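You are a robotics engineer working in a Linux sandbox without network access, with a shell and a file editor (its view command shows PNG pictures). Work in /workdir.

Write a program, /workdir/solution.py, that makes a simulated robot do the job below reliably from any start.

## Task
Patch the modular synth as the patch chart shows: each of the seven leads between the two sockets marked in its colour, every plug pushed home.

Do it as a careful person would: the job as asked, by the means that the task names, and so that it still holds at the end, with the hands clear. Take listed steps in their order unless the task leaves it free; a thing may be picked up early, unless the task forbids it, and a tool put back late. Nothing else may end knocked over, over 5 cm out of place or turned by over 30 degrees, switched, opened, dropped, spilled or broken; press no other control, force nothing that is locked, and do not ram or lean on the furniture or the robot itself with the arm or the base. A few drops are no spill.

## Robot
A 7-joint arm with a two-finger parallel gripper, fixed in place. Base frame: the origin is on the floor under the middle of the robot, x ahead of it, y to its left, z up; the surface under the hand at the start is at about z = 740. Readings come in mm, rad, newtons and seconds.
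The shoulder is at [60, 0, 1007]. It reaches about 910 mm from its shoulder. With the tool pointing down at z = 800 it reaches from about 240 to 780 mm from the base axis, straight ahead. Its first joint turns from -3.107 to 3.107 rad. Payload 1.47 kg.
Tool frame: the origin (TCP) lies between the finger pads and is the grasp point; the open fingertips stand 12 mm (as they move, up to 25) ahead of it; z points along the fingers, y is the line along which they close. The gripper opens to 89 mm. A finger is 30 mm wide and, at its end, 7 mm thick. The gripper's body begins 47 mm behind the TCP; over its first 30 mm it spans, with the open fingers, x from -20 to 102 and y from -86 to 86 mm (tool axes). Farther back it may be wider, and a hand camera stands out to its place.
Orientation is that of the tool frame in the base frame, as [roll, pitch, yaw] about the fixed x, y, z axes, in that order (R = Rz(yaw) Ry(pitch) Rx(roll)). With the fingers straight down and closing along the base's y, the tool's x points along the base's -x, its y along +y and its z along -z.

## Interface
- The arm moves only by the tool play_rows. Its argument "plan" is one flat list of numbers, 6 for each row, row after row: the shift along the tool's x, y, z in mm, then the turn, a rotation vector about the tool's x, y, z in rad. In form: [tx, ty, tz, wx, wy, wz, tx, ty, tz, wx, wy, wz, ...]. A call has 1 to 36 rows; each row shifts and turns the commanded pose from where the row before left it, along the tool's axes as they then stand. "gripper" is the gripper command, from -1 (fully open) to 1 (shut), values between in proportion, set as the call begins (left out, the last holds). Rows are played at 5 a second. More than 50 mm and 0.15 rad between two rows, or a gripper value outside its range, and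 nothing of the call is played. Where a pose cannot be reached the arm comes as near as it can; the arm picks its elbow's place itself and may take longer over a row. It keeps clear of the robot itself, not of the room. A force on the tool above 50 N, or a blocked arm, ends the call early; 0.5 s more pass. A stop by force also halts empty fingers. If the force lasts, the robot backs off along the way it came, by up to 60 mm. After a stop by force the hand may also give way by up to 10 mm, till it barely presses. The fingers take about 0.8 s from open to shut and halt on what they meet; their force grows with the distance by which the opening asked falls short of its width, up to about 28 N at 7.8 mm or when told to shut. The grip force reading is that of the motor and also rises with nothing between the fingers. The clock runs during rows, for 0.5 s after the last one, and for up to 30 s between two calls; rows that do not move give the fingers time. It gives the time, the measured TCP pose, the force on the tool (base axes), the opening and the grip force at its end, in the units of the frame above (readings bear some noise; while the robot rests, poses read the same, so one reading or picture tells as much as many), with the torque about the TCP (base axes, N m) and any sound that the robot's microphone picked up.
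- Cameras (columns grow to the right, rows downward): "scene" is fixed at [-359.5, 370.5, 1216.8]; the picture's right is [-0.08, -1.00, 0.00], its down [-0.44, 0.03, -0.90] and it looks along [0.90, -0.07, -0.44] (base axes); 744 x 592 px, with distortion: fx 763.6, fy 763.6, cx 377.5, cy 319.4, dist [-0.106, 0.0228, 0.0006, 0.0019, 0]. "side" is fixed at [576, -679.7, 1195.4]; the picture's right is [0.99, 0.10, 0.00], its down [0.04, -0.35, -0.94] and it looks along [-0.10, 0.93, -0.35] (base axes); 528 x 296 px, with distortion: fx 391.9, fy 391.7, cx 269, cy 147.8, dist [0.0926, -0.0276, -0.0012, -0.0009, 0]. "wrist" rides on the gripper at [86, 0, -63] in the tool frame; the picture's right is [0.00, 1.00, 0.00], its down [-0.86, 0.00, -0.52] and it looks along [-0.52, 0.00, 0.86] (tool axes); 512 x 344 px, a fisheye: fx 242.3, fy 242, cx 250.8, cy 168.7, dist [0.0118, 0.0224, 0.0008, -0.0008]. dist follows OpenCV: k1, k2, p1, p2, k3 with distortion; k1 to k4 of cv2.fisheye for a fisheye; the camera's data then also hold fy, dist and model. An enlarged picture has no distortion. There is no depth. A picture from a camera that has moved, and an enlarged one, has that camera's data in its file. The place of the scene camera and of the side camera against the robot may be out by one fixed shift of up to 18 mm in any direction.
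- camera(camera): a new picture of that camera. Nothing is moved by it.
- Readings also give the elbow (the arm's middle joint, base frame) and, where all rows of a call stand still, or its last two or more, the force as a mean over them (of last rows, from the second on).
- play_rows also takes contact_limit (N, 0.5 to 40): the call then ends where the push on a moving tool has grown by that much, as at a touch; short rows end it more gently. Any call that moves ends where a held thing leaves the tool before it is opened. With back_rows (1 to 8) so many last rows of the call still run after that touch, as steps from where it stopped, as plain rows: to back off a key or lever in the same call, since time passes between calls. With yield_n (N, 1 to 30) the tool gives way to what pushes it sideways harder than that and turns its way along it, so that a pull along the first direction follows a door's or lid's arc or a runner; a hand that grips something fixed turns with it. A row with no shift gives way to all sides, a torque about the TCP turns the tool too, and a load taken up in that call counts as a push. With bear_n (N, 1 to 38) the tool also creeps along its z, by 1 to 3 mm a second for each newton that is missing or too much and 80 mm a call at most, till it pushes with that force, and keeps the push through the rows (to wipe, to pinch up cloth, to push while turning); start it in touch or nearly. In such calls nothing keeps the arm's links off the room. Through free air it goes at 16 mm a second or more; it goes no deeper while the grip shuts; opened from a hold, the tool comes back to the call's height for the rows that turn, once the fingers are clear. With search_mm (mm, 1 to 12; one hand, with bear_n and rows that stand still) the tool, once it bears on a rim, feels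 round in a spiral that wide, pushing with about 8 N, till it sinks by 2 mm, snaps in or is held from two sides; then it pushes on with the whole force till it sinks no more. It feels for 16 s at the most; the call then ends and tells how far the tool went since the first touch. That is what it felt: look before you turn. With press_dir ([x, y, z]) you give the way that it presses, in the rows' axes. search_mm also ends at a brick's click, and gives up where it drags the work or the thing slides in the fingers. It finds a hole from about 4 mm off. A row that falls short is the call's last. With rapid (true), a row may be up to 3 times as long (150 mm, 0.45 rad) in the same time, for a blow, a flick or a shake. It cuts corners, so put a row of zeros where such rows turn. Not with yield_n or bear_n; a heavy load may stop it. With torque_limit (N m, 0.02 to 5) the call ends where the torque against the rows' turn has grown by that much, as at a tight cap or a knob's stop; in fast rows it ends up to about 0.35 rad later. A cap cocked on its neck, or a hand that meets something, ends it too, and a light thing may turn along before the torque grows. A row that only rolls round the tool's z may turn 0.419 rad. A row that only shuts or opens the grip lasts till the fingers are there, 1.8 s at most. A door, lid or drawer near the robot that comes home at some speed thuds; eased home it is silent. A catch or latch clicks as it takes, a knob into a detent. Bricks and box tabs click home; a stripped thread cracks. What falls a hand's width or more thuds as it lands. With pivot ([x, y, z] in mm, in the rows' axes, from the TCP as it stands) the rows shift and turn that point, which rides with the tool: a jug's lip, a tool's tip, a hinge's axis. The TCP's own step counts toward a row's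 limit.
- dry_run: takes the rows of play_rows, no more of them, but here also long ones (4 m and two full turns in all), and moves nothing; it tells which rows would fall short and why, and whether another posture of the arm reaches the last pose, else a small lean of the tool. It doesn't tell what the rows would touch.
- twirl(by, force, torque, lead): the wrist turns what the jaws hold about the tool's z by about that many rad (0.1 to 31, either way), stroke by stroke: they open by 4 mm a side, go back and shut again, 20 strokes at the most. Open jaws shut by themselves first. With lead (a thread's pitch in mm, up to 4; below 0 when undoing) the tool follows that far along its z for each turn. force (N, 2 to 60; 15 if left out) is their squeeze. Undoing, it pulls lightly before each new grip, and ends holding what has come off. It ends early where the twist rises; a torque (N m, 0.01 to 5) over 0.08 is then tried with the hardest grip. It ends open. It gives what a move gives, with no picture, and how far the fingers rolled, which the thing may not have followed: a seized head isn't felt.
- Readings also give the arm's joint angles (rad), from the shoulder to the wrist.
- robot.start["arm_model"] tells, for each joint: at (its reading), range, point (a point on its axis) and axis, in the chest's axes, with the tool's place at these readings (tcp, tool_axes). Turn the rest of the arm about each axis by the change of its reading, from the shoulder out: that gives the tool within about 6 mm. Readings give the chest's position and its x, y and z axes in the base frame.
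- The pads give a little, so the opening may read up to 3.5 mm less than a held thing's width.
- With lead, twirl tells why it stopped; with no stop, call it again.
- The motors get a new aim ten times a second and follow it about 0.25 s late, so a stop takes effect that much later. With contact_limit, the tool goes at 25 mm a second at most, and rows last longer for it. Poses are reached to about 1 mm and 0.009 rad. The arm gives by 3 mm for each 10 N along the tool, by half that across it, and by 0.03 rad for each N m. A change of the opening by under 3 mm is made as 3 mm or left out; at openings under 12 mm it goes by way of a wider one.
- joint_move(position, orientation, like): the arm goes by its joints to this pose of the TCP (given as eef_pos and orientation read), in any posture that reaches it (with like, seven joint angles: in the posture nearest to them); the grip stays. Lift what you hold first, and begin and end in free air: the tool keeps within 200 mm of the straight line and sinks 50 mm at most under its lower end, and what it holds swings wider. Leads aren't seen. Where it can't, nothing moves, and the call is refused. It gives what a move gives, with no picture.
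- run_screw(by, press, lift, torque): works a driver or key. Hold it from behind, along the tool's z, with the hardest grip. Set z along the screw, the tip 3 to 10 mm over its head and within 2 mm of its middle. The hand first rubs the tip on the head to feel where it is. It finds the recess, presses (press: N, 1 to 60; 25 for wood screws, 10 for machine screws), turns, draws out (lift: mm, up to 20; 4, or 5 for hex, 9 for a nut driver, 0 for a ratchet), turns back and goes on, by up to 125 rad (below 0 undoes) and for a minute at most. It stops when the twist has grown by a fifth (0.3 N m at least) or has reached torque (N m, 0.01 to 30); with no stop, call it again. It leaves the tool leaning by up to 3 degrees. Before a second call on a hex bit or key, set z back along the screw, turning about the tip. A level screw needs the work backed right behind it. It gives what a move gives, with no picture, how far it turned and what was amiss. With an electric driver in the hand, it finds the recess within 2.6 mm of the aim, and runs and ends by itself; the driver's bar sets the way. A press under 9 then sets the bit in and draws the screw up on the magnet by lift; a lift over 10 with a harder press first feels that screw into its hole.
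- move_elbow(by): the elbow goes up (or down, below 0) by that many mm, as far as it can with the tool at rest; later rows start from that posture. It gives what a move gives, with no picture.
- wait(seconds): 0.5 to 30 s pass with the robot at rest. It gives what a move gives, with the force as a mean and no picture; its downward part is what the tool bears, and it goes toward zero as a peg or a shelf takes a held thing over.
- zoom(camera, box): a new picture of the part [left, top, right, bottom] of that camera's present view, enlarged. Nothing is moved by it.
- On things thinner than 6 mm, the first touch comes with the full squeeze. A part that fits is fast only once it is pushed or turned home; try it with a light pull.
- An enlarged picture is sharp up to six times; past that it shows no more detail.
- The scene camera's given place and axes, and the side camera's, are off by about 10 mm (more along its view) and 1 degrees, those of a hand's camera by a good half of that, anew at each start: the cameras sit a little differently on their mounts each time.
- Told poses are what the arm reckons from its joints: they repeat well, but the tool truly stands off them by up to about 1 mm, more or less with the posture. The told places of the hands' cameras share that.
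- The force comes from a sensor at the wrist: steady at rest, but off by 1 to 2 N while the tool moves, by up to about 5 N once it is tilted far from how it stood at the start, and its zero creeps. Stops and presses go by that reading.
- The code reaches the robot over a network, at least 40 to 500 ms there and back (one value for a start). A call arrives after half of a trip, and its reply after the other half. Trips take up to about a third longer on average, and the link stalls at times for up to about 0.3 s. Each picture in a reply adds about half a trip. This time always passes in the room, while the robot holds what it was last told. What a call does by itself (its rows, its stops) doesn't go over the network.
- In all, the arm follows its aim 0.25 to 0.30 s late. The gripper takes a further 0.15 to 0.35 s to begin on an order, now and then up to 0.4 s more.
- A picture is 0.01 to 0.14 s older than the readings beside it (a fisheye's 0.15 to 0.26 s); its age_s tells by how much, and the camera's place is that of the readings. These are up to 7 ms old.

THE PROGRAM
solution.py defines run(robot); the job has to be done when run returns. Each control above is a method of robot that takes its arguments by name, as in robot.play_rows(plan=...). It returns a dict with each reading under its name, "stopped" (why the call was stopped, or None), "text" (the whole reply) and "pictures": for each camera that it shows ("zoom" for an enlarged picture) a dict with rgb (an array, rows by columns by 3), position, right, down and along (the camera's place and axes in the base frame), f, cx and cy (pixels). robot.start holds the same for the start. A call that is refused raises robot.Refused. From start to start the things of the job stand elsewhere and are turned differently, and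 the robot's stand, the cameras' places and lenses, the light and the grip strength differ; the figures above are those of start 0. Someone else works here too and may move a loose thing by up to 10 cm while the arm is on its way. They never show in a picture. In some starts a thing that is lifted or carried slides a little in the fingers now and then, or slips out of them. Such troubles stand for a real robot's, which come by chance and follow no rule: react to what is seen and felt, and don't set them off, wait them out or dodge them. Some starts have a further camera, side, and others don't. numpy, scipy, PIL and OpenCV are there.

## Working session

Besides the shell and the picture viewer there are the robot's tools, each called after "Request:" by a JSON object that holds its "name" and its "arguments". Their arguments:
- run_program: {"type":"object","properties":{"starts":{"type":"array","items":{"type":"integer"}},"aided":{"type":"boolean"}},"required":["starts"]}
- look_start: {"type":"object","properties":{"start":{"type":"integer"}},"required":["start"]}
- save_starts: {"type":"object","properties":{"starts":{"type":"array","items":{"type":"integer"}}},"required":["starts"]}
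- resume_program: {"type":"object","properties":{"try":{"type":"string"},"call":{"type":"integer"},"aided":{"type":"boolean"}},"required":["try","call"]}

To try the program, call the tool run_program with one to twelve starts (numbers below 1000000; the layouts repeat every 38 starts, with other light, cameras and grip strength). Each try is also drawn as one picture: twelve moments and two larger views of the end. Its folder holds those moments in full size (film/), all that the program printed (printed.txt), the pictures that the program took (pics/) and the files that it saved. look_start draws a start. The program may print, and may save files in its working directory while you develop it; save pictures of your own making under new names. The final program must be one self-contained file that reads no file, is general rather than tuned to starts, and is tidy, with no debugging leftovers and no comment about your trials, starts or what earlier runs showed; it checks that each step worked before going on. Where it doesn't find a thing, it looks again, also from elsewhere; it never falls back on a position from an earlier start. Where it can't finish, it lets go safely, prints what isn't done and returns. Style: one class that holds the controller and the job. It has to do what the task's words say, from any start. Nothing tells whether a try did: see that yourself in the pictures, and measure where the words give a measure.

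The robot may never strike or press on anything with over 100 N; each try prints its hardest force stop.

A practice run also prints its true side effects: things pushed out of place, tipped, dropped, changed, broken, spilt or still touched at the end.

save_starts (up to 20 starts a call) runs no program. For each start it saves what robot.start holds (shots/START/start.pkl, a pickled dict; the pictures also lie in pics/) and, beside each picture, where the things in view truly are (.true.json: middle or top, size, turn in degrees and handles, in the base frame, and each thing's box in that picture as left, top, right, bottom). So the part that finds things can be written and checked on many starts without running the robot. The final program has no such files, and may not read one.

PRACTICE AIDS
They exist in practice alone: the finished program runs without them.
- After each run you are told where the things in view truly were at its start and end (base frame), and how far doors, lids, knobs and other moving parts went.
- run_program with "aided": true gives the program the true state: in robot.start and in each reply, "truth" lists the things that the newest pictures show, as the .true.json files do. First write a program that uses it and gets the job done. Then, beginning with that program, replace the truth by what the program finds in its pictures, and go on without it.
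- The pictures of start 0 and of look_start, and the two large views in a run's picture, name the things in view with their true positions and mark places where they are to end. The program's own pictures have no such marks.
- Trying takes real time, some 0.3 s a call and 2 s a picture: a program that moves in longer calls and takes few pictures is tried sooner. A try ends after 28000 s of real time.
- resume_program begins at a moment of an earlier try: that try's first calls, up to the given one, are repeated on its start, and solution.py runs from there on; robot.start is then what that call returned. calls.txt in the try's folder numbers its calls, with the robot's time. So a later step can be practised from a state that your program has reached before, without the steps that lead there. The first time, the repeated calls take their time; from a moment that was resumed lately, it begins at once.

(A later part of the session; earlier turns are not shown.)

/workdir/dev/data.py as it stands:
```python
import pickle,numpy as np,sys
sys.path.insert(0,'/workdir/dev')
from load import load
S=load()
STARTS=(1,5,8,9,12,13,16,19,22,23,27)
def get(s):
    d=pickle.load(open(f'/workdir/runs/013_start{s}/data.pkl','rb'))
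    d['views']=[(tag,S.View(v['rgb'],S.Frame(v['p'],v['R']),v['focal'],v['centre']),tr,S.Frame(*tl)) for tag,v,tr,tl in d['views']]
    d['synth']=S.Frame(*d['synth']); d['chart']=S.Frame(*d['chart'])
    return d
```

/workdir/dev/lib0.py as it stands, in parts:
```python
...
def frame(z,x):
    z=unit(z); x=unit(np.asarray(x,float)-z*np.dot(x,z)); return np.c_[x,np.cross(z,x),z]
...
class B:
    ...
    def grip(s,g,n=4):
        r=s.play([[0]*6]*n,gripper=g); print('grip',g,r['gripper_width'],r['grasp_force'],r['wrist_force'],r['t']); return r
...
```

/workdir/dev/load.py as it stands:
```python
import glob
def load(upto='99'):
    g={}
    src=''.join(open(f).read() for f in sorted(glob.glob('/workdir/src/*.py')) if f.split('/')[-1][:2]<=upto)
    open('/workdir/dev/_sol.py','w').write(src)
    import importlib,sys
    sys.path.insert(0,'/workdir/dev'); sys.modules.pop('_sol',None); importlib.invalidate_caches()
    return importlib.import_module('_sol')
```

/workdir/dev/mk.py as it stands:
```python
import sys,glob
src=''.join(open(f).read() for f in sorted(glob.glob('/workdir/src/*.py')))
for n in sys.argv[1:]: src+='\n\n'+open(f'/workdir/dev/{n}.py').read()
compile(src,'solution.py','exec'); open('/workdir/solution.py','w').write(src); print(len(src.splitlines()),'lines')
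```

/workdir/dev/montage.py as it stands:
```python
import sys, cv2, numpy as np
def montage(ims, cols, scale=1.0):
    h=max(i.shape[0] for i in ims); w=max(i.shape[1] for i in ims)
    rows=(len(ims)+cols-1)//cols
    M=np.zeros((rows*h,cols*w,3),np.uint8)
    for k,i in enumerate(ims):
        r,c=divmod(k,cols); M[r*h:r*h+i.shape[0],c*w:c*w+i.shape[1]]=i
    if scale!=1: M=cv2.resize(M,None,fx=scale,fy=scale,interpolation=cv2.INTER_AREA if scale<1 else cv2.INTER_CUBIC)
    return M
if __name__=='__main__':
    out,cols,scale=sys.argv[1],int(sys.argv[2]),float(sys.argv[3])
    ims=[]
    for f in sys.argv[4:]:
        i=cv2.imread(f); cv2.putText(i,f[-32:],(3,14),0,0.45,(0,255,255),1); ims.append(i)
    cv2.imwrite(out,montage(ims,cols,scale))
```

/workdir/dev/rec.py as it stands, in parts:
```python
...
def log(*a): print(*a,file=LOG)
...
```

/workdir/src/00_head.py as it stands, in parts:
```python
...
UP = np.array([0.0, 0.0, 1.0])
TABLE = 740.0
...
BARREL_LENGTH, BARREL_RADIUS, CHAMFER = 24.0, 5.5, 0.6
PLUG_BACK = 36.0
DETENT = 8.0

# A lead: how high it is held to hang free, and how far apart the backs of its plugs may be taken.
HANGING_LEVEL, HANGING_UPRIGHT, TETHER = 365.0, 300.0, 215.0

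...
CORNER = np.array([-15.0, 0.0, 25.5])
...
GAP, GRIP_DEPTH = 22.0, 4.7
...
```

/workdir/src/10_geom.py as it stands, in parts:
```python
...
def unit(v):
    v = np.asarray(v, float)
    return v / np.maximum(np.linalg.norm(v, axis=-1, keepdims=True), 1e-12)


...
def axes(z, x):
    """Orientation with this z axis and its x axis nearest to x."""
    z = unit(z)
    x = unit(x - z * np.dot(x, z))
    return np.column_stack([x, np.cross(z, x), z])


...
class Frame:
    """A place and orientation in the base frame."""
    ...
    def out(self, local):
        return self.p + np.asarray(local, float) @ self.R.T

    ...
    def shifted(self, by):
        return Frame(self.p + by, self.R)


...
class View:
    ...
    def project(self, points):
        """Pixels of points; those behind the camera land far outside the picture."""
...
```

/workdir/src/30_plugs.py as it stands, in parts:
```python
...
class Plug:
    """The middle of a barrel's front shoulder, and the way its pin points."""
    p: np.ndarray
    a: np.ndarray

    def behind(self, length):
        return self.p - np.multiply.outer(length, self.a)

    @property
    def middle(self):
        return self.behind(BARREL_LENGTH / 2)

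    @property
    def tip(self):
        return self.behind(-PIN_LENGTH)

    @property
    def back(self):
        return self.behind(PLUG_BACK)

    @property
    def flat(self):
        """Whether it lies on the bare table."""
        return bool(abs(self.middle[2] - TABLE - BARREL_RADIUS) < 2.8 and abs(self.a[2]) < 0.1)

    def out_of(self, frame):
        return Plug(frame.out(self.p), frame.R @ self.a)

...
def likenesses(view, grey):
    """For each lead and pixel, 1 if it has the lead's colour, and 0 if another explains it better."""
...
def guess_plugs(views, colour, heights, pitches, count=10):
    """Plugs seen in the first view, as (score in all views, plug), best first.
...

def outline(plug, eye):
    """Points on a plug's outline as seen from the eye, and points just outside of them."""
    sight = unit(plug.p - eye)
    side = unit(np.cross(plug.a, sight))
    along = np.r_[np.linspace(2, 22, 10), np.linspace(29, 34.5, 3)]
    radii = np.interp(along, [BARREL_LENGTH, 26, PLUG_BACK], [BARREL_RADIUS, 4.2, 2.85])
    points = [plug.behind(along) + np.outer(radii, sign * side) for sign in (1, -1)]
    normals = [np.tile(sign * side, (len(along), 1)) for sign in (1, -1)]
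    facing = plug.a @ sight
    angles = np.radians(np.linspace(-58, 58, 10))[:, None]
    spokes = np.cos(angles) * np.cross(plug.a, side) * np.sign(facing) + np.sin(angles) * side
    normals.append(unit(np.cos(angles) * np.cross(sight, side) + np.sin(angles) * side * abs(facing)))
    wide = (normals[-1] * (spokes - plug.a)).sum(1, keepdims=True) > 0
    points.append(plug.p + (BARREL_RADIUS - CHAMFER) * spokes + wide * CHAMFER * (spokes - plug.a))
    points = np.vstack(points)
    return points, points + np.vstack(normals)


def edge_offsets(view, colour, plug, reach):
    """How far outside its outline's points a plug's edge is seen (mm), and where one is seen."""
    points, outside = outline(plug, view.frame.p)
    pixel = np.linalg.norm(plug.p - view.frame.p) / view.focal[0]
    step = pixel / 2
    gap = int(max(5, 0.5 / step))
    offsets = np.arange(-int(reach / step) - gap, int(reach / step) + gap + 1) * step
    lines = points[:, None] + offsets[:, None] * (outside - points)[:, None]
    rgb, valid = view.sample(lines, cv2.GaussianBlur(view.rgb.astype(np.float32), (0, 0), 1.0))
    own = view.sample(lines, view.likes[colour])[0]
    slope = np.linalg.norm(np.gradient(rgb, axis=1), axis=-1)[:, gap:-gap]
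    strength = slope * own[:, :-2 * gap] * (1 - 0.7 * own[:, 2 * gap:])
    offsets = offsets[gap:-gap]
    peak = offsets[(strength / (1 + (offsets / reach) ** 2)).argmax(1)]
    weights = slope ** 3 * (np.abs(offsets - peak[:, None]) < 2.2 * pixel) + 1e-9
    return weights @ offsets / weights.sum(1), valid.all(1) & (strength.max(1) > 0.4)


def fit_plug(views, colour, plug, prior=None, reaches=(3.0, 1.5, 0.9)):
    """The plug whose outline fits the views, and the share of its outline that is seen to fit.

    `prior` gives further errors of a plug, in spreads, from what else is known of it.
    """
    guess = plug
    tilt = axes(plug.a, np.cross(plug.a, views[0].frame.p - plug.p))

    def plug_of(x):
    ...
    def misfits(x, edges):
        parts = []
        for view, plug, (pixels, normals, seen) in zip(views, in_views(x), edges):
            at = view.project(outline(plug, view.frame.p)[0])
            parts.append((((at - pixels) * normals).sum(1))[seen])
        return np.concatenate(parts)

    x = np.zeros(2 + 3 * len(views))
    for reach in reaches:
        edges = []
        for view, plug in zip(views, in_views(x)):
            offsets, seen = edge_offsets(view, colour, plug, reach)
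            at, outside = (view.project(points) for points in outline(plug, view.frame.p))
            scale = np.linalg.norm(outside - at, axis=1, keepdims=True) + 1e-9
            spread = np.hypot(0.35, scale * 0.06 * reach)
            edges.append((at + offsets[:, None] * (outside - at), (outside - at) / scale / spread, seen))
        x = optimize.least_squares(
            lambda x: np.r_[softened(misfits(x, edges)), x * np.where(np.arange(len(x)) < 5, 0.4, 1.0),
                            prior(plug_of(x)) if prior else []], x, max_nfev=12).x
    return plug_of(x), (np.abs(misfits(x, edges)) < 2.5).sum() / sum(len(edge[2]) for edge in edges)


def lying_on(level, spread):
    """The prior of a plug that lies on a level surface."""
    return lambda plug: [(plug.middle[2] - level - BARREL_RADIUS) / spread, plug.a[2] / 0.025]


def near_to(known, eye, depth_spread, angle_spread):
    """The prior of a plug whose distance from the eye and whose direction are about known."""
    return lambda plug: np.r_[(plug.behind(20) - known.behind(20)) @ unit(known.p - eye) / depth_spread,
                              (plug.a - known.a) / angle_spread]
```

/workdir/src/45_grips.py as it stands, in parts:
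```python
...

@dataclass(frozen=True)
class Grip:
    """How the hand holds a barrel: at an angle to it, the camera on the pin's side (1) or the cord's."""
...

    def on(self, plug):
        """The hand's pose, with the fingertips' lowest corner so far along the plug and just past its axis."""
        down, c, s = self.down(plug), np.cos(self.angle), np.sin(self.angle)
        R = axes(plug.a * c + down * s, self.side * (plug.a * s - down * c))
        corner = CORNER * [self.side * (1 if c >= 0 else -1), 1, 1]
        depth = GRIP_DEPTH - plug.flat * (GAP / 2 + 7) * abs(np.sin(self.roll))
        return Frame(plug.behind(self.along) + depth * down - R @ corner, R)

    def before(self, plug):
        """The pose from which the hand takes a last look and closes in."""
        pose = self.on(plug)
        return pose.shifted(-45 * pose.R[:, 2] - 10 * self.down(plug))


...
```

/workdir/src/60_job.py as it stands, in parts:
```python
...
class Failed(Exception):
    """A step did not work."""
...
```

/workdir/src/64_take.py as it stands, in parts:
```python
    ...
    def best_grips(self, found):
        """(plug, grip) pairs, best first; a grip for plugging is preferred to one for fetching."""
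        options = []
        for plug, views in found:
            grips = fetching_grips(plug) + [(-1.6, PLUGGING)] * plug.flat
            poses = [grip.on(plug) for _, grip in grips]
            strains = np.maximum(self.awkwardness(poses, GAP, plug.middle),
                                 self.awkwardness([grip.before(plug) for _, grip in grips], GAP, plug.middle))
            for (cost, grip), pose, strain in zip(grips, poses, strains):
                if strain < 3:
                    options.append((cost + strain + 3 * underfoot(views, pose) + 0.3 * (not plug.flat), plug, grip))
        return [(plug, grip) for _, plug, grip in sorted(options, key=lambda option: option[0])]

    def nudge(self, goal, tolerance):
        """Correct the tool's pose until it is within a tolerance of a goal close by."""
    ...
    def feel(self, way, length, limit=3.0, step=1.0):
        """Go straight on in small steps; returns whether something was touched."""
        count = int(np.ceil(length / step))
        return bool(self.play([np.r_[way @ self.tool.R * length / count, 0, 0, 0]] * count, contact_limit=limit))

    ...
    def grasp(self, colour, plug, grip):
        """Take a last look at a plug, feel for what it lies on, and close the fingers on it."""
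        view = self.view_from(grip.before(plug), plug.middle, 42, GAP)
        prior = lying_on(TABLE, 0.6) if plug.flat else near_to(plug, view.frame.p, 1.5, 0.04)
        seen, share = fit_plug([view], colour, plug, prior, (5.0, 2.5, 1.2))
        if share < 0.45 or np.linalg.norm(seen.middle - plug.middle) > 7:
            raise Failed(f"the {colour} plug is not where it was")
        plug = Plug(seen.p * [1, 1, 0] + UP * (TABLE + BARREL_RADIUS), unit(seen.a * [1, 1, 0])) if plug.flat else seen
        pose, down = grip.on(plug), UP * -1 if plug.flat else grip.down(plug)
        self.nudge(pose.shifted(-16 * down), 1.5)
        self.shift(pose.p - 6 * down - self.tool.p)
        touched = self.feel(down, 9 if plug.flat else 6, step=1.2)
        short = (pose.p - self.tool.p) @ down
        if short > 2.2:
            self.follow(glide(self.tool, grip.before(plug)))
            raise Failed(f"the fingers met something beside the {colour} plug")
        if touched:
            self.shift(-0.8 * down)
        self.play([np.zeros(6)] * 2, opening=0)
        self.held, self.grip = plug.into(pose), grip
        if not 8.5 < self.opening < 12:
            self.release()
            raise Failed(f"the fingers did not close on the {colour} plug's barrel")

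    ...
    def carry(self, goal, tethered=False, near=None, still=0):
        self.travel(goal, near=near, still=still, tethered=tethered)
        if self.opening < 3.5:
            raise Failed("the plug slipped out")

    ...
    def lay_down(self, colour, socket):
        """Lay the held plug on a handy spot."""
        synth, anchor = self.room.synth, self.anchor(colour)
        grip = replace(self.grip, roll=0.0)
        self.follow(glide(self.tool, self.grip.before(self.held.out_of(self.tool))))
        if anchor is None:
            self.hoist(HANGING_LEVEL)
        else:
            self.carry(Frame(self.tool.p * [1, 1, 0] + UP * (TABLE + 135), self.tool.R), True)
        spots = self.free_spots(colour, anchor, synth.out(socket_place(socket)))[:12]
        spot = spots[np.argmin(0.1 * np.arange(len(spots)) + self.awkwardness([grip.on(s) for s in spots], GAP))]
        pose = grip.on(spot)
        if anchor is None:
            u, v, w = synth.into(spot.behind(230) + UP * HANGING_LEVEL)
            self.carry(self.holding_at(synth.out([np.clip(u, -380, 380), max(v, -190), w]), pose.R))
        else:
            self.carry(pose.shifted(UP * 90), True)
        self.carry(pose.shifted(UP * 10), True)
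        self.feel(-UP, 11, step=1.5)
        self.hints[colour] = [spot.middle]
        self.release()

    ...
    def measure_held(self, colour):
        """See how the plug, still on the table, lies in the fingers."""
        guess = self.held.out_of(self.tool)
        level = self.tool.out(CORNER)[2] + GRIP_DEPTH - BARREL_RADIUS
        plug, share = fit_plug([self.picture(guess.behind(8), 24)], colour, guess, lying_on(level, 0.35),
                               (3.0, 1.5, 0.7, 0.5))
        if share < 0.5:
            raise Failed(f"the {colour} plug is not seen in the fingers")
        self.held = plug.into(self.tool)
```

```bash
cd /workdir; cut -c1-170 runs/015_start0/log.txt | head -75; python3 dev/montage.py dev/out/m.png 4 0.9 $(ls runs/015_start0/d_*.jpg | head -8)
```

```text
> plug_in purple [1,0]
> take purple [1,0]
> locate purple
> plugs_near purple [773.62  85.94 745.5 ]
   [24 t=50.7] play_rows 6  p=[721.0, 80.2, 951.6] F=[-0.4, 0.5, -0.8] w=22.1 q=[0.1, 0.5, -0.0, 1.5, 0.0, 0.9, -0.7]   
   [25] zoom {'camera': 'wrist', 'box': [132, 26, 364, 188]}
   [26 t=55.4] play_rows 14  p=[676.7, 80.4, 914.3] F=[-0.6, 1.0, -1.9] w=22.1 q=[0.4, 0.3, -0.3, 2.0, 0.2, 0.3, 0.7]   
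   [27] zoom {'camera': 'wrist', 'box': [132, 25, 364, 187]}
< fit_plug [Plug([730.36  75.35 744.73],[-0.49  0.87 -0.  ]),1.00]
< fit_plug [Plug([769.04  97.15 744.16],[-0.49  0.87 -0.02]),1.00]
< plugs_near [[Plug([730.36  75.35 744.73],[-0.49  0.87 -0.  ]),[V,V]],[Plug([769.04  97.15 744.16],[-0.49  0.87 -0.02]),[V,V]]]
< locate [[Plug([730.36  75.35 744.73],[-0.49  0.87 -0.  ]),[V,V]],[Plug([769.04  97.15 744.16],[-0.49  0.87 -0.02]),[V,V]]]
> grasp purple Plug([730.36  75.35 744.73],[-0.49  0.87 -0.  ]) Grip(89,-1,27,0)
   [28 t=59.0] play_rows 7  p=[737.0, 63.5, 820.8] F=[-0.2, 0.0, 0.0] w=22.1 q=[0.3, 0.9, -0.3, 1.1, 0.3, 1.2, 1.0]   
   [29] zoom {'camera': 'wrist', 'box': [185, 122, 307, 207]}
< fit_plug [Plug([729.95  75.46 745.7 ],[-0.49  0.87  0.01]),1.00]
   [30 t=61.0] play_rows 3  p=[736.2, 65.0, 782.9] F=[0.0, -0.2, -0.2] w=22.1 q=[0.3, 1.0, -0.3, 1.1, 0.3, 1.1, 1.0]   
   [31 t=62.0] play_rows 1  p=[735.2, 64.9, 771.5] F=[-0.1, -0.1, -0.1] w=22.1 q=[0.3, 1.0, -0.3, 1.1, 0.3, 1.1, 1.0]   
   [32 t=64.3] play_rows 8 {'contact_limit': 3.0} p=[735.4, 64.9, 765.5] F=[0.0, -0.3, 0.3] w=22.1 q=[0.3, 1.0, -0.3, 1.1, 0.3, 1.1, 1.0]  stopped in row 7: the force on 
   [33 t=65.3] play_rows 1  p=[735.5, 64.7, 766.8] F=[0.0, -0.4, 0.0] w=22.1 q=[0.3, 1.0, -0.3, 1.1, 0.3, 1.1, 1.0]   
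   [34 t=67.2] play_rows 2 {'gripper': 1.0} p=[735.5, 64.7, 766.7] F=[0.1, -0.2, 0.0] w=9.9 q=[0.3, 1.0, -0.3, 1.1, 0.3, 1.1, 1.0]   
   [35] zoom {'camera': 'scene', 'box': [262, 129, 687, 469]}
> lay_down purple [1,0]
   [36 t=68.9] play_rows 2  p=[735.5, 63.8, 821.3] F=[0.0, -0.4, -0.7] w=9.9 q=[0.3, 0.9, -0.3, 1.1, 0.3, 1.2, 1.0]   
> hoist 365.00
   [37 t=71.5] play_rows 8  p=[616.8, 53.6, 1126.3] F=[0.0, -0.3, -0.3] w=9.9 q=[0.4, 0.4, -0.4, 1.1, 0.1, 1.7, 1.1]   
   [38 t=72.8] play_rows 2  p=[604.2, -35.2, 1126.3] F=[0.1, -0.2, -0.2] w=9.9 q=[0.3, 0.3, -0.4, 1.2, 0.1, 1.6, 0.9]   
   [39] zoom {'camera': 'scene', 'box': [262, 129, 687, 469]}
   [40 t=75.5] play_rows 4  p=[460.9, 25.0, 1132.0] F=[0.1, -0.1, -0.7] w=9.9 q=[0.4, -0.2, -0.3, 1.8, -0.1, 1.6, 1.1]   
   [41 t=79.1] play_rows 10  p=[341.2, 204.8, 778.5] F=[-0.1, 0.0, -0.1] w=9.9 q=[0.6, 0.0, 0.0, 2.7, 0.0, 0.4, 1.6]   
   [42 t=82.3] play_rows 8 {'contact_limit': 3.0} p=[340.1, 205.0, 767.1] F=[0.0, -0.3, -0.1] w=9.9 q=[0.6, 0.0, 0.0, 2.7, 0.0, 0.4, 1.6]   
> release
   [43 t=84.2] play_rows 3 {'gripper': 0.51} p=[340.1, 204.8, 767.0] F=[-0.1, -0.3, -0.1] w=22.1 q=[0.6, 0.0, 0.0, 2.7, 0.0, 0.4, 1.6]   
   [44 t=85.6] play_rows 3  p=[339.7, 204.1, 836.7] F=[-0.3, -0.3, -0.2] w=22.1 q=[0.6, -0.2, 0.0, 2.7, 0.0, 0.7, 1.6]   
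   [45] zoom {'camera': 'scene', 'box': [262, 129, 687, 469]}
> locate purple
> plugs_near purple [338.82 205.7  746.56]
   [46 t=88.4] play_rows 7  p=[376.4, 228.7, 955.8] F=[0.4, -0.7, 0.6] w=22.1 q=[0.5, -0.1, 0.1, 2.1, 0.0, 1.3, 2.1]   
   [47] zoom {'camera': 'wrist', 'box': [132, 25, 363, 187]}
   [48 t=91.1] play_rows 6  p=[297.5, 186.3, 935.8] F=[-0.3, 0.3, -1.0] w=22.1 q=[0.6, -0.8, 0.1, 2.9, 0.0, 0.8, 2.2]   
   [49] zoom {'camera': 'wrist', 'box': [133, 26, 364, 188]}
< fit_plug [Plug([338.49 217.28 744.08],[-0.14  0.98 -0.13]),1.00]
< plugs_near [[Plug([338.49 217.28 744.08],[-0.14  0.98 -0.13]),[V,V]]]
< locate [[Plug([338.49 217.28 744.08],[-0.14  0.98 -0.13]),[V,V]]]
> grasp purple Plug([338.49 217.28 744.08],[-0.14  0.98 -0.13]) Grip(89,-1,27,0)
   [50 t=94.0] play_rows 5  p=[338.1, 214.3, 820.0] F=[0.0, -0.4, -0.1] w=22.1 q=[0.5, -0.1, 0.2, 2.6, -0.1, 0.7, 2.2]   
   [51] zoom {'camera': 'wrist', 'box': [183, 121, 307, 207]}
< fit_plug [Plug([337.95 216.96 744.97],[-0.13  0.98 -0.11]),1.00]
   [52 t=96.1] play_rows 3  p=[338.8, 208.7, 784.1] F=[-0.2, -0.2, 0.0] w=22.1 q=[0.5, 0.0, 0.2, 2.6, -0.2, 0.6, 2.3]   
   [53 t=97.1] play_rows 1  p=[339.2, 207.7, 773.0] F=[0.1, -0.3, -0.2] w=22.1 q=[0.5, 0.0, 0.2, 2.6, -0.2, 0.5, 2.3]   
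   [54 t=99.0] play_rows 5 {'contact_limit': 3.0} p=[340.2, 207.7, 767.3] F=[0.0, -0.4, -0.1] w=22.1 q=[0.5, 0.1, 0.1, 2.6, -0.2, 0.5, 2.3]   
   [55 t=100.9] play_rows 2 {'gripper': 1.0} p=[340.1, 207.6, 766.8] F=[0.3, -0.5, 0.4] w=9.9 q=[0.5, 0.1, 0.1, 2.6, -0.2, 0.5, 2.3]   
   [56] zoom {'camera': 'scene', 'box': [262, 129, 687, 469]}
> lay_down purple [1,0]
   [57 t=102.6] play_rows 2  p=[338.6, 212.8, 821.5] F=[0.0, -0.5, -0.8] w=9.9 q=[0.5, -0.1, 0.2, 2.6, -0.1, 0.7, 2.2]   
> hoist 365.00
   [58 t=104.9] play_rows 7  p=[339.2, 210.3, 1126.4] F=[0.1, -0.4, -0.4] w=9.9 q=[0.6, -0.4, 0.0, 2.0, 0.0, 1.6, 2.1]   
   [59] zoom {'camera': 'scene', 'box': [262, 129, 687, 469]}
   [60 t=108.0] play_rows 5  p=[460.4, 24.3, 1132.9] F=[-0.1, -0.2, -0.4] w=9.9 q=[0.5, -0.2, -0.4, 1.8, -0.1, 1.6, 1.1]   
   [61 t=111.7] play_rows 10  p=[340.5, 205.3, 777.9] F=[-0.1, -0.2, -0.4] w=9.9 q=[0.7, 0.0, -0.0, 2.7, 0.0, 0.4, 1.6]   
   [62 t=114.1] play_rows 8 {'contact_limit': 3.0} p=[340.7, 205.5, 766.7] F=[0.0, -0.1, 0.0] w=9.9 q=[0.7, 0.0, -0.0, 2.7, 0.0, 0.4, 1.6]   
> release
   [63 t=116.2] play_rows 3 {'gripper': 0.51} p=[340.6, 205.5, 766.7] F=[-0.1, -0.3, 0.2] w=22.1 q=[0.7, 0.0, -0.0, 2.7, 0.0, 0.4, 1.6]   
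   [64 t=117.6] play_rows 3  p=[340.3, 204.7, 836.5] F=[-0.4, -0.3, -0.5] w=22.1 q=[0.7, -0.2, -0.0, 2.7, 0.0, 0.7, 1.6]   
   [65] zoom {'camera': 'scene', 'box': [262, 129, 687, 469]}
> locate purple
> plugs_near purple [338.82 205.7  746.56]
   [66 t=120.5] play_rows 7  p=[376.2, 229.5, 955.8] F=[0.4, -0.8, 0.5] w=22.1 q=[0.6, -0.1, 0.0, 2.1, 0.0, 1.3, 2.1]   
   [67] zoom {'camera': 'wrist', 'box': [133, 26, 364, 187]}
   [68 t=123.1] play_rows 6  p=[296.9, 186.6, 935.9] F=[-0.2, 0.4, -0.8] w=22.1 q=[0.7, -0.8, 0.0, 2.9, -0.0, 0.8, 2.2]   
   [69] zoom {'camera': 'wrist', 'box': [131, 24, 363, 186]}
< fit_plug [Plug([339.87 216.84 744.32],[-0.04  0.97 -0.23]),1.00]
< plugs_near [[Plug([339.87 216.84 744.32],[-0.04  0.97 -0.23]),[V,V]]]
< locate [[Plug([339.87 216.84 744.32],[-0.04  0.97 -0.23]),[V,V]]]
> grasp purple Plug([339.87 216.84 744.32],[-0.04  0.97 -0.23]) Grip(89,-1,27,0)
```

View /workdir/dev/out/m.png

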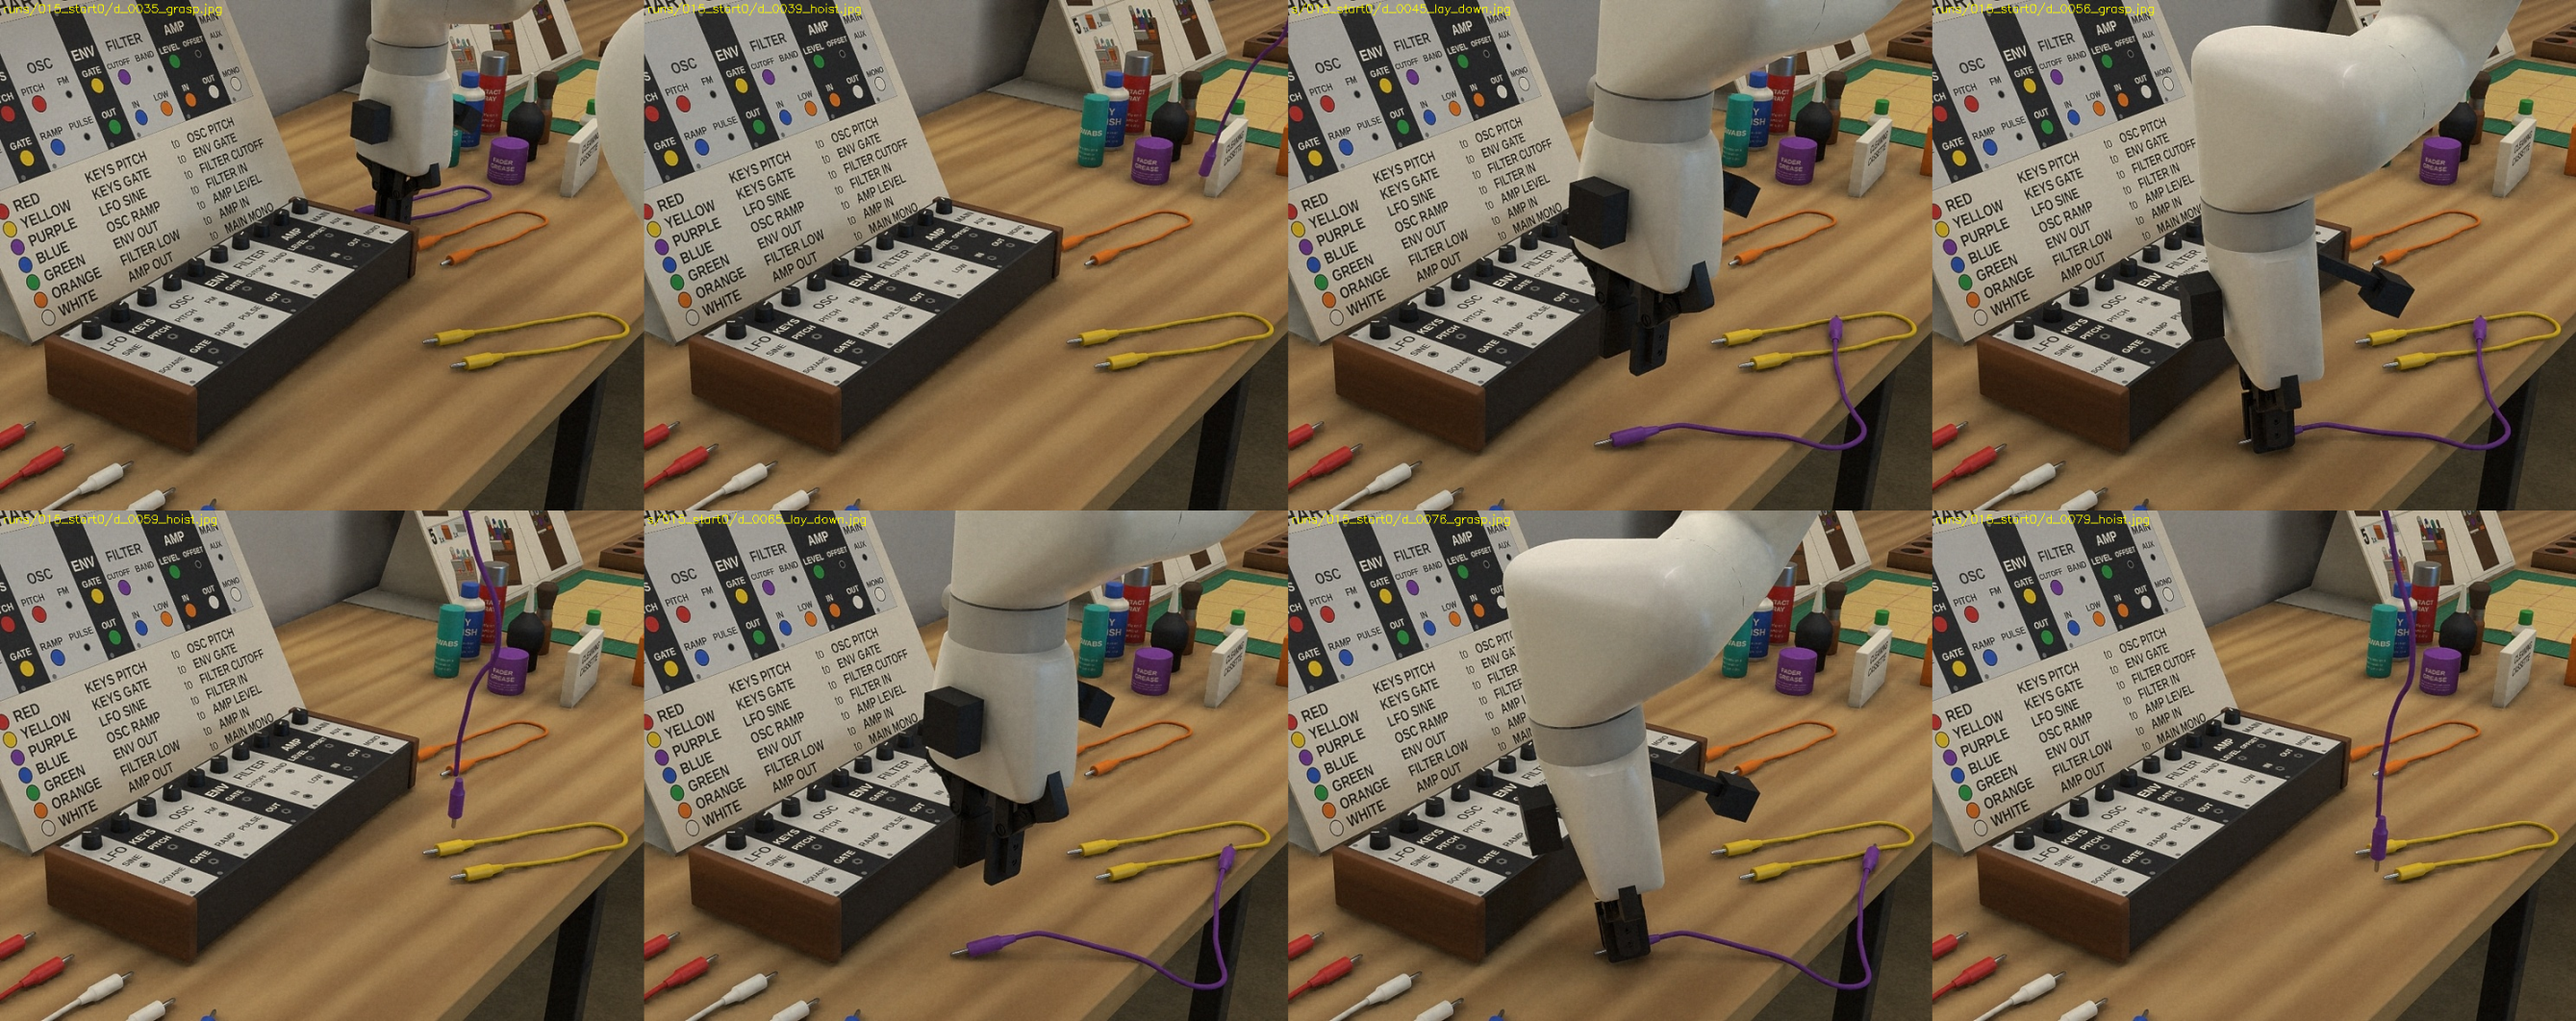

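```bash
cd /workdir; python3 - <<'E'
s=open('src/30_plugs.py').read()
a=s.index('    @property\n    def flat'); b=s.index('    def out_of')
s=s[:a]+'''    @property
    def bottom(self):
        """The height of the barrel's lowest point."""
        return self.behind([CHAMFER, BARREL_LENGTH])[:, 2].min() - BARREL_RADIUS * np.hypot(*self.a[:2])

    @property
    def on_table(self):
        """Whether it rests on the table, level or with its back raised by the cord."""
        return bool(abs(self.bottom - TABLE) < 3 and -0.36 < self.a[2] < 0.13)

'''+s[b:]
s=s.replace("self.p - np.multiply.outer(length, self.a)","self.p - np.multiply.outer(length, self.a)")
a=s.index('def lying_on'); b=s.index('def near_to')
s=s[:a]+'''def resting_on(level, spread, known, angle_spread):
    """The prior of a plug that rests on a level surface, pitched about as known."""
    return lambda plug: [(plug.bottom - level) / spread, (plug.a[2] - known.a[2]) / angle_spread]


'''+s[b:]
open('src/30_plugs.py','w').write(s)

s=open('src/45_grips.py').read()
a=s.index('    def on(self'); b=s.index('    def before')
s=s[:a]+'''    def on(self, plug):
        """The hand's pose: the fingertips' lowest corner so far along the plug, past its axis or on the table."""
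        eased = Plug(plug.p, unit(plug.a * [1, 1, 0.5])) if plug.on_table else plug
        down, c, s = self.down(eased), np.cos(self.angle), np.sin(self.angle)
        R = axes(eased.a * c + down * s, self.side * (eased.a * s - down * c))
        corner = CORNER * [self.side * (1 if c >= 0 else -1), 1, 1]
        pose = Frame(plug.behind(self.along) + GRIP_DEPTH * down - R @ corner, R)
        if plug.on_table:
            return pose.shifted(UP * (TABLE + BARREL_RADIUS - GRIP_DEPTH - lowest_corner(pose)))
        return pose

'''+s[b:]
s=s.replace('''@dataclass(frozen=True)
class Grip''','''def lowest_corner(pose):
    """The height of the lowest corner of the fingertips, opened for a plug."""
    return pose.out([[x, y * (GAP / 2 + 7), CORNER[2]] for x in (-15, 15) for y in (-1, 1)])[:, 2].min()


@dataclass(frozen=True)
class Grip''')
s=s.replace("plug.flat","plug.on_table")
open('src/45_grips.py','w').write(s)

s=open('src/64_take.py').read()
s=s.replace("plug.flat","plug.on_table")
a=s.index("        prior = lying_on(TABLE"); b=s.index("        self.nudge(pose.shifted(-16")
s=s[:a]+'''        seen, share = fit_plug([view], colour, plug, near_to(plug, view.frame.p, 1.0, 0.04), (5.0, 2.5, 1.2))
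        if share < 0.45 or np.linalg.norm(seen.middle - plug.middle) > 7:
            raise Failed(f"the {colour} plug is not where it was")
        plug = seen if seen.on_table == plug.on_table else Plug(seen.p * [1, 1, 0] + plug.p * UP, plug.a)
        pose, down = grip.on(plug), -UP if plug.on_table else grip.down(plug)
'''+s[b:]
s=s.replace("level = self.tool.out(CORNER)[2] + GRIP_DEPTH - BARREL_RADIUS","level = lowest_corner(self.tool) + GRIP_DEPTH - BARREL_RADIUS")
s=s.replace("lying_on(level, 0.35),\n","resting_on(level, 0.4, guess, 0.1),\n")
s=s.replace("spot.behind(230) + UP * HANGING_LEVEL","spot.behind(250) + UP * HANGING_LEVEL").replace("max(v, -190)","max(v, -140)")
s=s.replace("""        self.carry(pose.shifted(UP * 10), True)
        self.feel(-UP, 11, step=1.5)""","""        self.carry(pose.shifted(UP * 5), True)
        self.feel(-UP, 4.5, step=1.5)""")
open('src/64_take.py','w').write(s)
s=open('src/00_head.py').read()
s=s.replace("365.0, 300.0, 215.0","345.0, 300.0, 215.0")
open('src/00_head.py','w').write(s)
E
cat > dev/show.sh <<'E'
#!/bin/bash
# show.sh RUN [from] [n]
cut -c1-175 /workdir/runs/$1/log.txt | grep -v "zoom {" | sed -e "s/play_rows/r/; s/'contact_limit'/lim/; s/stopped in row \([0-9]*\).*/STOP\1/; s/  */ /g" | tail -n +${2:-1} | head -${3:-200}
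E
chmod +x dev/show.sh
python3 dev/mk.py rec e7
```

```text
1573 lines
```

Request:
{"name": "resume_program", "arguments": {"try": "014_start0", "call": 23}}

```text
start 0: the program ran to its end; ended at 113 s after 39 calls; force stops 0; side effects: mod purple lead a is still touched; picture: runs/016_start0/film.png
truly, at the start (base frame, mm): red patch lead middle [283.0, 505.0, 742.0]; red patch plug middle [331.0, 419.0, 745.0], turned -135.0 degrees; red patch plug middle [364.0, 448.0, 745.0], turned -135.0 degrees; yellow patch lead middle [489.0, -21.0, 742.0]; yellow patch plug middle [442.0, 67.0, 745.0], turned -162.0 degrees; yellow patch plug middle [485.0, 79.0, 745.0], turned -162.0 degrees; purple patch lead middle [802.0, -9.0, 742.0]; purple patch plug middle [735.0, 65.0, 745.0], turned -148.0 degrees; purple patch plug middle [773.0, 86.0, 745.0], turned -147.0 degrees; blue patch lead middle [153.0, 332.0, 742.0]; blue patch plug middle [233.0, 273.0, 745.0], turned -111.0 degrees; blue patch plug middle [250.0, 314.0, 745.0], turned -111.0 degrees; green patch lead middle [442.0, 588.0, 742.0]; green patch plug middle [495.0, 503.0, 745.0], turned -132.0 degrees; green patch plug middle [526.0, 534.0, 745.0], turned -132.0 degrees; orange patch lead middle [719.0, -47.0, 742.0]
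truly, at the end (base frame, mm): red patch lead middle [283.0, 505.0, 742.0]; red patch plug middle [331.0, 419.0, 745.0], turned -135.0 degrees; red patch plug middle [364.0, 448.0, 745.0], turned -135.0 degrees; yellow patch lead middle [489.0, -21.0, 742.0]; yellow patch plug middle [442.0, 67.0, 745.0], turned -165.0 degrees; yellow patch plug middle [485.0, 79.0, 745.0], turned -165.0 degrees; purple patch lead middle [411.0, 75.0, 746.0]; purple patch plug middle [346.0, 199.0, 746.0], turned -75.0 degrees; purple patch plug middle [542.0, 89.0, 747.0], turned -123.0 degrees; blue patch lead middle [153.0, 332.0, 742.0]; blue patch plug middle [233.0, 273.0, 745.0], turned -111.0 degrees; blue patch plug middle [250.0, 314.0, 745.0], turned -111.0 degrees; green patch lead middle [442.0, 588.0, 742.0]; green patch plug middle [495.0, 503.0, 745.0], turned -132.0 degrees; green patch plug middle [526.0, 534.0, 745.0], turned -132.0 degrees; orange patch lead middle [719.0, -47.0, 742.0]
e(colour, socket)
    ~~~~~~~~~^^^^^^^^^^^^^^^^
  File "solution.py", line 1554, in g
    try: r=f(*a,**k)
           ~^^^^^^^^
  File "solution.py", line 1350, in take
    return self.measure_held(colour)
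           ~~~~~~~~~~~~~~~~~^^^^^^^^
  File "solution.py", line 1554, in g
    try: r=f(*a,**k)
           ~^^^^^^^^
  File "solution.py", line 1361, in measure_held
    raise Failed(f"the {colour} plug is not seen in the fingers")
<run_path>.Failed: the purple plug is not seen in the fingers
```

```bash
cd /workdir; dev/show.sh 016_start0 30; ls runs/016_start0/pics | tail -4; python3 dev/montage.py dev/out/m.png 4 0.8 $(ls runs/016_start0/d_*.jpg | tail -2) $(ls runs/016_start0/pics/*zoom.png | tail -3 | sed -n '1p;3p')
```

```text
> locate purple
> plugs_near purple [338.82 205.7 746.56]
 [46 t=87.5] r 7 p=[376.2, 228.2, 956.0] F=[0.4, -0.8, 0.4] w=22.1 q=[0.6, -0.1, 0.0, 2.1, 0.0, 1.3, 2.1] 
 [48 t=90.2] r 6 p=[297.7, 187.4, 934.6] F=[-0.2, 0.3, -0.8] w=22.1 q=[0.7, -0.8, 0.0, 2.9, -0.0, 0.8, 2.2] 
< fit_plug [Plug([343.23 210.56 744.09],[-0.31 0.94 -0.11]),1.00]
< plugs_near [[Plug([343.23 210.56 744.09],[-0.31 0.94 -0.11]),[V,V]]]
< locate [[Plug([343.23 210.56 744.09],[-0.31 0.94 -0.11]),[V,V]]]
> grasp purple Plug([343.23 210.56 744.09],[-0.31 0.94 -0.11]) Grip(30,1,18,0)
 [50 t=93.0] r 2 p=[275.5, 173.3, 1019.1] F=[-0.4, 0.7, -1.3] w=22.1 q=[0.7, -1.0, 0.0, 2.7, -0.0, 1.2, 2.2] 
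 [51 t=95.6] joint_move 0 p=[270.2, 75.0, 855.2] F=[1.1, -1.3, 1.2] w=22.1 q=[-0.3, -0.4, 0.8, 2.7, 0.1, 1.2, 0.8] 
 [52 t=98.1] joint_move 0 p=[220.1, 125.5, 833.6] F=[2.1, -1.7, 1.2] w=22.1 q=[-1.5, 0.2, 1.6, 2.6, 0.3, 1.3, -0.5] 
 [53 t=100.6] joint_move 0 p=[303.7, 121.8, 1020.5] F=[1.0, -0.3, -0.6] w=22.1 q=[-2.4, 0.8, 2.3, 2.6, 0.4, 1.4, -1.9] 
 [54 t=103.0] r 8 p=[363.6, 146.4, 801.5] F=[1.1, -0.1, -0.4] w=22.1 q=[-1.2, 0.6, 1.2, 2.6, 0.5, 0.8, -2.4] 
< fit_plug [Plug([342.43 210.46 743.98],[-0.31 0.95 -0.11]),1.00]
 [56 t=105.1] r 3 p=[351.1, 181.1, 782.9] F=[1.1, -0.1, -0.5] w=22.1 q=[-1.1, 0.6, 1.1, 2.6, 0.6, 0.7, -2.4] 
 [57 t=106.1] r 1 p=[352.6, 180.9, 773.7] F=[1.1, -0.1, -0.4] w=22.1 q=[-1.1, 0.7, 1.1, 2.6, 0.6, 0.7, -2.4] 
 [58 t=108.7] r 8 {lim: 3.0} p=[352.6, 180.8, 766.4] F=[1.1, -0.3, -0.1] w=22.1 q=[-1.1, 0.7, 1.1, 2.6, 0.6, 0.7, -2.4] STOP8
 [59 t=109.7] r 1 p=[352.6, 180.9, 767.6] F=[0.9, -0.1, -0.4] w=22.1 q=[-1.1, 0.7, 1.1, 2.6, 0.6, 0.7, -2.4] 
 [60 t=111.6] r 2 {'gripper': 1.0} p=[352.7, 180.9, 767.6] F=[1.2, -0.2, -0.3] w=9.9 q=[-1.1, 0.7, 1.1, 2.6, 0.6, 0.7, -2.4] 
> measure_held purple
< fit_plug [Plug([342.84 210.81 744.66],[-0.32 0.95 -0. ]),0.31]
! measure_held Failed: the purple plug is not seen in the fingers
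! take Failed: the purple plug is not seen in the fingers
! plug_in Failed: the purple plug is not seen in the fingers
079_zoom.json
079_zoom.png
081_zoom.json
081_zoom.png
```

View /workdir/dev/out/m.png

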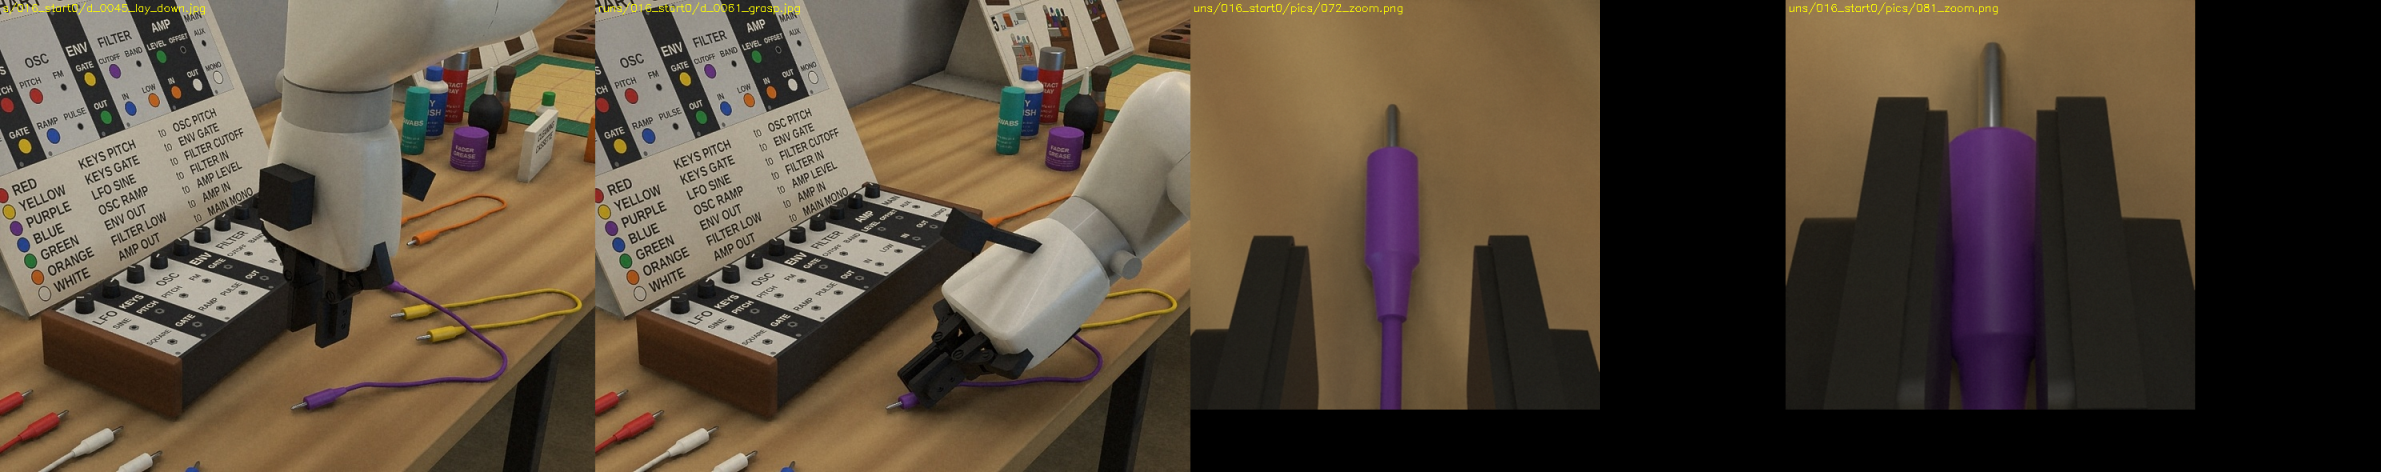

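```bash
cd /workdir/dev; cat > t_pl4.py <<'E'
from data import *
np.set_printoptions(precision=2,suppress=True,linewidth=200)
R={}
for s in STARTS:
    d=get(s); g=d['grey']
    for k,(tag,v,tr,tl) in enumerate(d['views']):
        if not tag.startswith('close'): continue
        c=tag.split()[1]; v.likes=S.likenesses(v,g)
        gs=S.guess_plugs([v],c,[745.5],[0.])
        sc,pl=min([x for x in gs if x[0]>.5],key=lambda x:np.linalg.norm(v.project(x[1].middle)-256))
        f,q=S.fit_plug([v],c,pl,None,reaches=(3,1.5,.8,.5,.5))
        off,seen=S.edge_offsets(v,c,f,0.6)
        R.setdefault(c,[]).append(np.r_[f.bottom,np.degrees(f.a[2]),q,off])
for c,r in R.items():
    r=np.array(r); print(c,'bottom',r[:,0],'\n pitch',r[:,1],'\n q',r[:,2]); m=np.median(r[:,3:],0); n=(len(m)-10)//2; print((m[:n]+m[n:2*n])/2,m[2*n:])
E
python3 t_pl4.py
```

```text
yellow bottom [736.92 739.56 739.32 738.53 738.64 738.47 740.31 741.22 740.71 738.24 740.36] 
 pitch [ 7.95 -6.92  7.7   9.13  7.61  5.94 -6.19 -1.46 -8.42  8.36 -6.44] 
 q [0.72 0.89 0.72 0.72 0.72 0.83 0.86 0.89 0.78 0.72 0.72]
[-0.   -0.01 -0.    0.    0.01  0.01  0.03  0.03  0.03  0.05 -0.07  0.2   0.25] [-0.06 -0.03 -0.02 -0.22 -0.41 -0.36 -0.35 -0.03 -0.04 -0.01]
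red bottom [736.76 739.29 740.07 739.28 738.49 739.4  738.62 740.32 739.71 737.95 739.17] 
 pitch [ 2.52 -0.58  0.74 -0.28  2.4   2.03  2.25 -4.67 -6.07  3.6   2.04] 
 q [1.   1.   1.   0.89 1.   0.97 1.   1.   1.   1.   1.  ]
[-0.03 -0.01  0.    0.01  0.02  0.02  0.02  0.03  0.03  0.02 -0.13 -0.09 -0.04] [-0.02 -0.02  0.    0.01 -0.01  0.01  0.02 -0.    0.01 -0.  ]
```

```bash
cd /workdir; python3 - <<'E'
s=open('src/30_plugs.py').read()
a=s.index('def outline'); b=s.index('def edge_offsets')
s=s[:a]+'''def outline(plug, eye, whole=True):
    """Points on a plug's outline as seen from the eye, or only on its front; and points 1 mm outside."""
    sight = unit(plug.p - eye)
    side = unit(np.cross(plug.a, sight))
    facing, beyond = plug.a @ sight, np.cross(side, plug.a)
    along = np.r_[np.linspace(2, 22, 9), 24.5, 25.0, 29, 32, 34.5] if whole else np.linspace(1.5, 4.5, 3)
    radii, further = (np.interp(s, *PROFILE)[:, None] for s in (along, along + 0.1))
    taper = (further - radii) / 0.1
    rolled = np.clip(-taper * facing / np.sqrt(1.001 - facing ** 2), -0.8, 0.8)
    points, normals = [], []
    for sign in (1, -1):
        spokes = rolled * beyond + sign * np.sqrt(1 - rolled ** 2) * side
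        points.append(plug.behind(along) + radii * spokes)
        normals.append(unit(spokes + taper * plug.a))
    angles = np.radians(np.outer([1, -1], np.linspace(6 if facing > 0 else 30, 60, 5))).reshape(-1, 1)
    spokes = -np.sign(facing) * np.cos(angles) * beyond + np.sin(angles) * side
    normals.append(unit(np.cos(angles) * np.cross(sight, side) + np.sin(angles) * side * abs(facing)))
    wide = (normals[-1] * (spokes - plug.a)).sum(1, keepdims=True) > 0
    points.append(plug.p + (BARREL_RADIUS - CHAMFER) * spokes + wide * CHAMFER * (spokes - plug.a))
    points = np.vstack(points)
    return points, points + np.vstack(normals)


'''+s[b:]
s=s.replace("def edge_offsets(view, colour, plug, reach):","def edge_offsets(view, colour, plug, reach, whole):").replace("points, outside = outline(plug, view.frame.p)\n","points, outside = outline(plug, view.frame.p, whole)\n")
s=s.replace("prior=None, reaches=(3.0, 1.5, 0.9)):","prior=None, reaches=(3.0, 1.5, 0.9), whole=True):").replace("edge_offsets(view, colour, plug, reach)\n","edge_offsets(view, colour, plug, reach, whole)\n")
s=s.replace("outline(plug, view.frame.p)[0]","outline(plug, view.frame.p, whole)[0]").replace("for points in outline(plug, view.frame.p))","for points in outline(plug, view.frame.p, whole))")
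open('src/30_plugs.py','w').write(s)
s=open('src/00_head.py').read()
s=s.replace("PLUG_BACK = 36.0\n","PLUG_BACK = 36.0\nPROFILE = (BARREL_LENGTH, 25.8, PLUG_BACK), (BARREL_RADIUS, 4.2, 2.85)\n")
open('src/00_head.py','w').write(s)
E
cd dev; sed -i 's/S.edge_offsets(v,c,f,0.6)/S.edge_offsets(v,c,f,0.6,True)/' t_pl4.py; python3 t_pl4.py; sed -i 's/S.fit_plug(\[v\],c,pl,None,/S.fit_plug([v],c,pl,lambda p:[(p.a[2]-.025)\/.001] if len(sys.argv)>1 else [],/' t_pl4.py; python3 t_pl4.py x
```

```text
yellow bottom [738.96 740.39 741.31 741.04 740.69 740.08 740.9  741.31 741.34 740.53 740.86] 
 pitch [1.43 0.18 1.16 0.88 1.01 1.43 1.03 0.83 1.6  0.57 0.83] 
 q [1.   0.97 1.   1.   0.97 1.   1.   1.   1.   1.   1.  ]
[ 0.01 -0.01 -0.01 -0.01 -0.01 -0.    0.   -0.01 -0.    0.02  0.07 -0.11 -0.08 -0.04] [-0.    0.   -0.01  0.02 -0.    0.01  0.    0.01  0.02 -0.02]
red bottom [737.19 738.95 740.29 739.67 738.91 739.82 738.99 741.07 740.29 738.45 739.59] 
 pitch [ 1.39  1.79  0.64 -1.98  1.9   0.1   1.46 -0.03  0.3   2.24  0.92] 
 q [1. 1. 1. 1. 1. 1. 1. 1. 1. 1. 1.]
[-0.04 -0.02  0.01  0.01  0.01  0.02  0.02  0.02  0.02  0.02  0.06 -0.12 -0.09 -0.06] [ 0.01  0.02  0.01 -0.   -0.01 -0.01  0.01  0.01 -0.01 -0.03]
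yellow bottom [738.97 740.59 741.38 741.19 740.8  740.09 741.   741.5  741.27 740.74 741.02] 
 pitch [1.43 1.43 1.43 1.43 1.43 1.43 1.43 1.43 1.43 1.43 1.43] 
 q [1.   0.97 1.   1.   0.97 1.   1.   1.   1.   1.   1.  ]
[-0.   -0.02 -0.01 -0.01 -0.01 -0.01 -0.   -0.01 -0.01  0.02  0.09 -0.11 -0.07 -0.03] [-0.    0.01 -0.    0.02 -0.    0.01  0.01  0.01  0.02 -0.01]
red bottom [737.16 739.2  739.67 740.51 739.23 738.9  738.98 740.01 739.48 738.97 739.24] 
 pitch [1.43 1.43 1.43 1.42 1.43 1.43 1.43 1.43 1.43 1.44 1.43] 
 q [1. 1. 1. 1. 1. 1. 1. 1. 1. 1. 1.]
[-0.04 -0.02  0.01  0.02  0.02  0.02  0.03  0.03  0.02  0.01  0.05 -0.12 -0.08 -0.05] [ 0.01  0.03  0.   -0.   -0.   -0.01  0.01  0.01 -0.01 -0.04]
```

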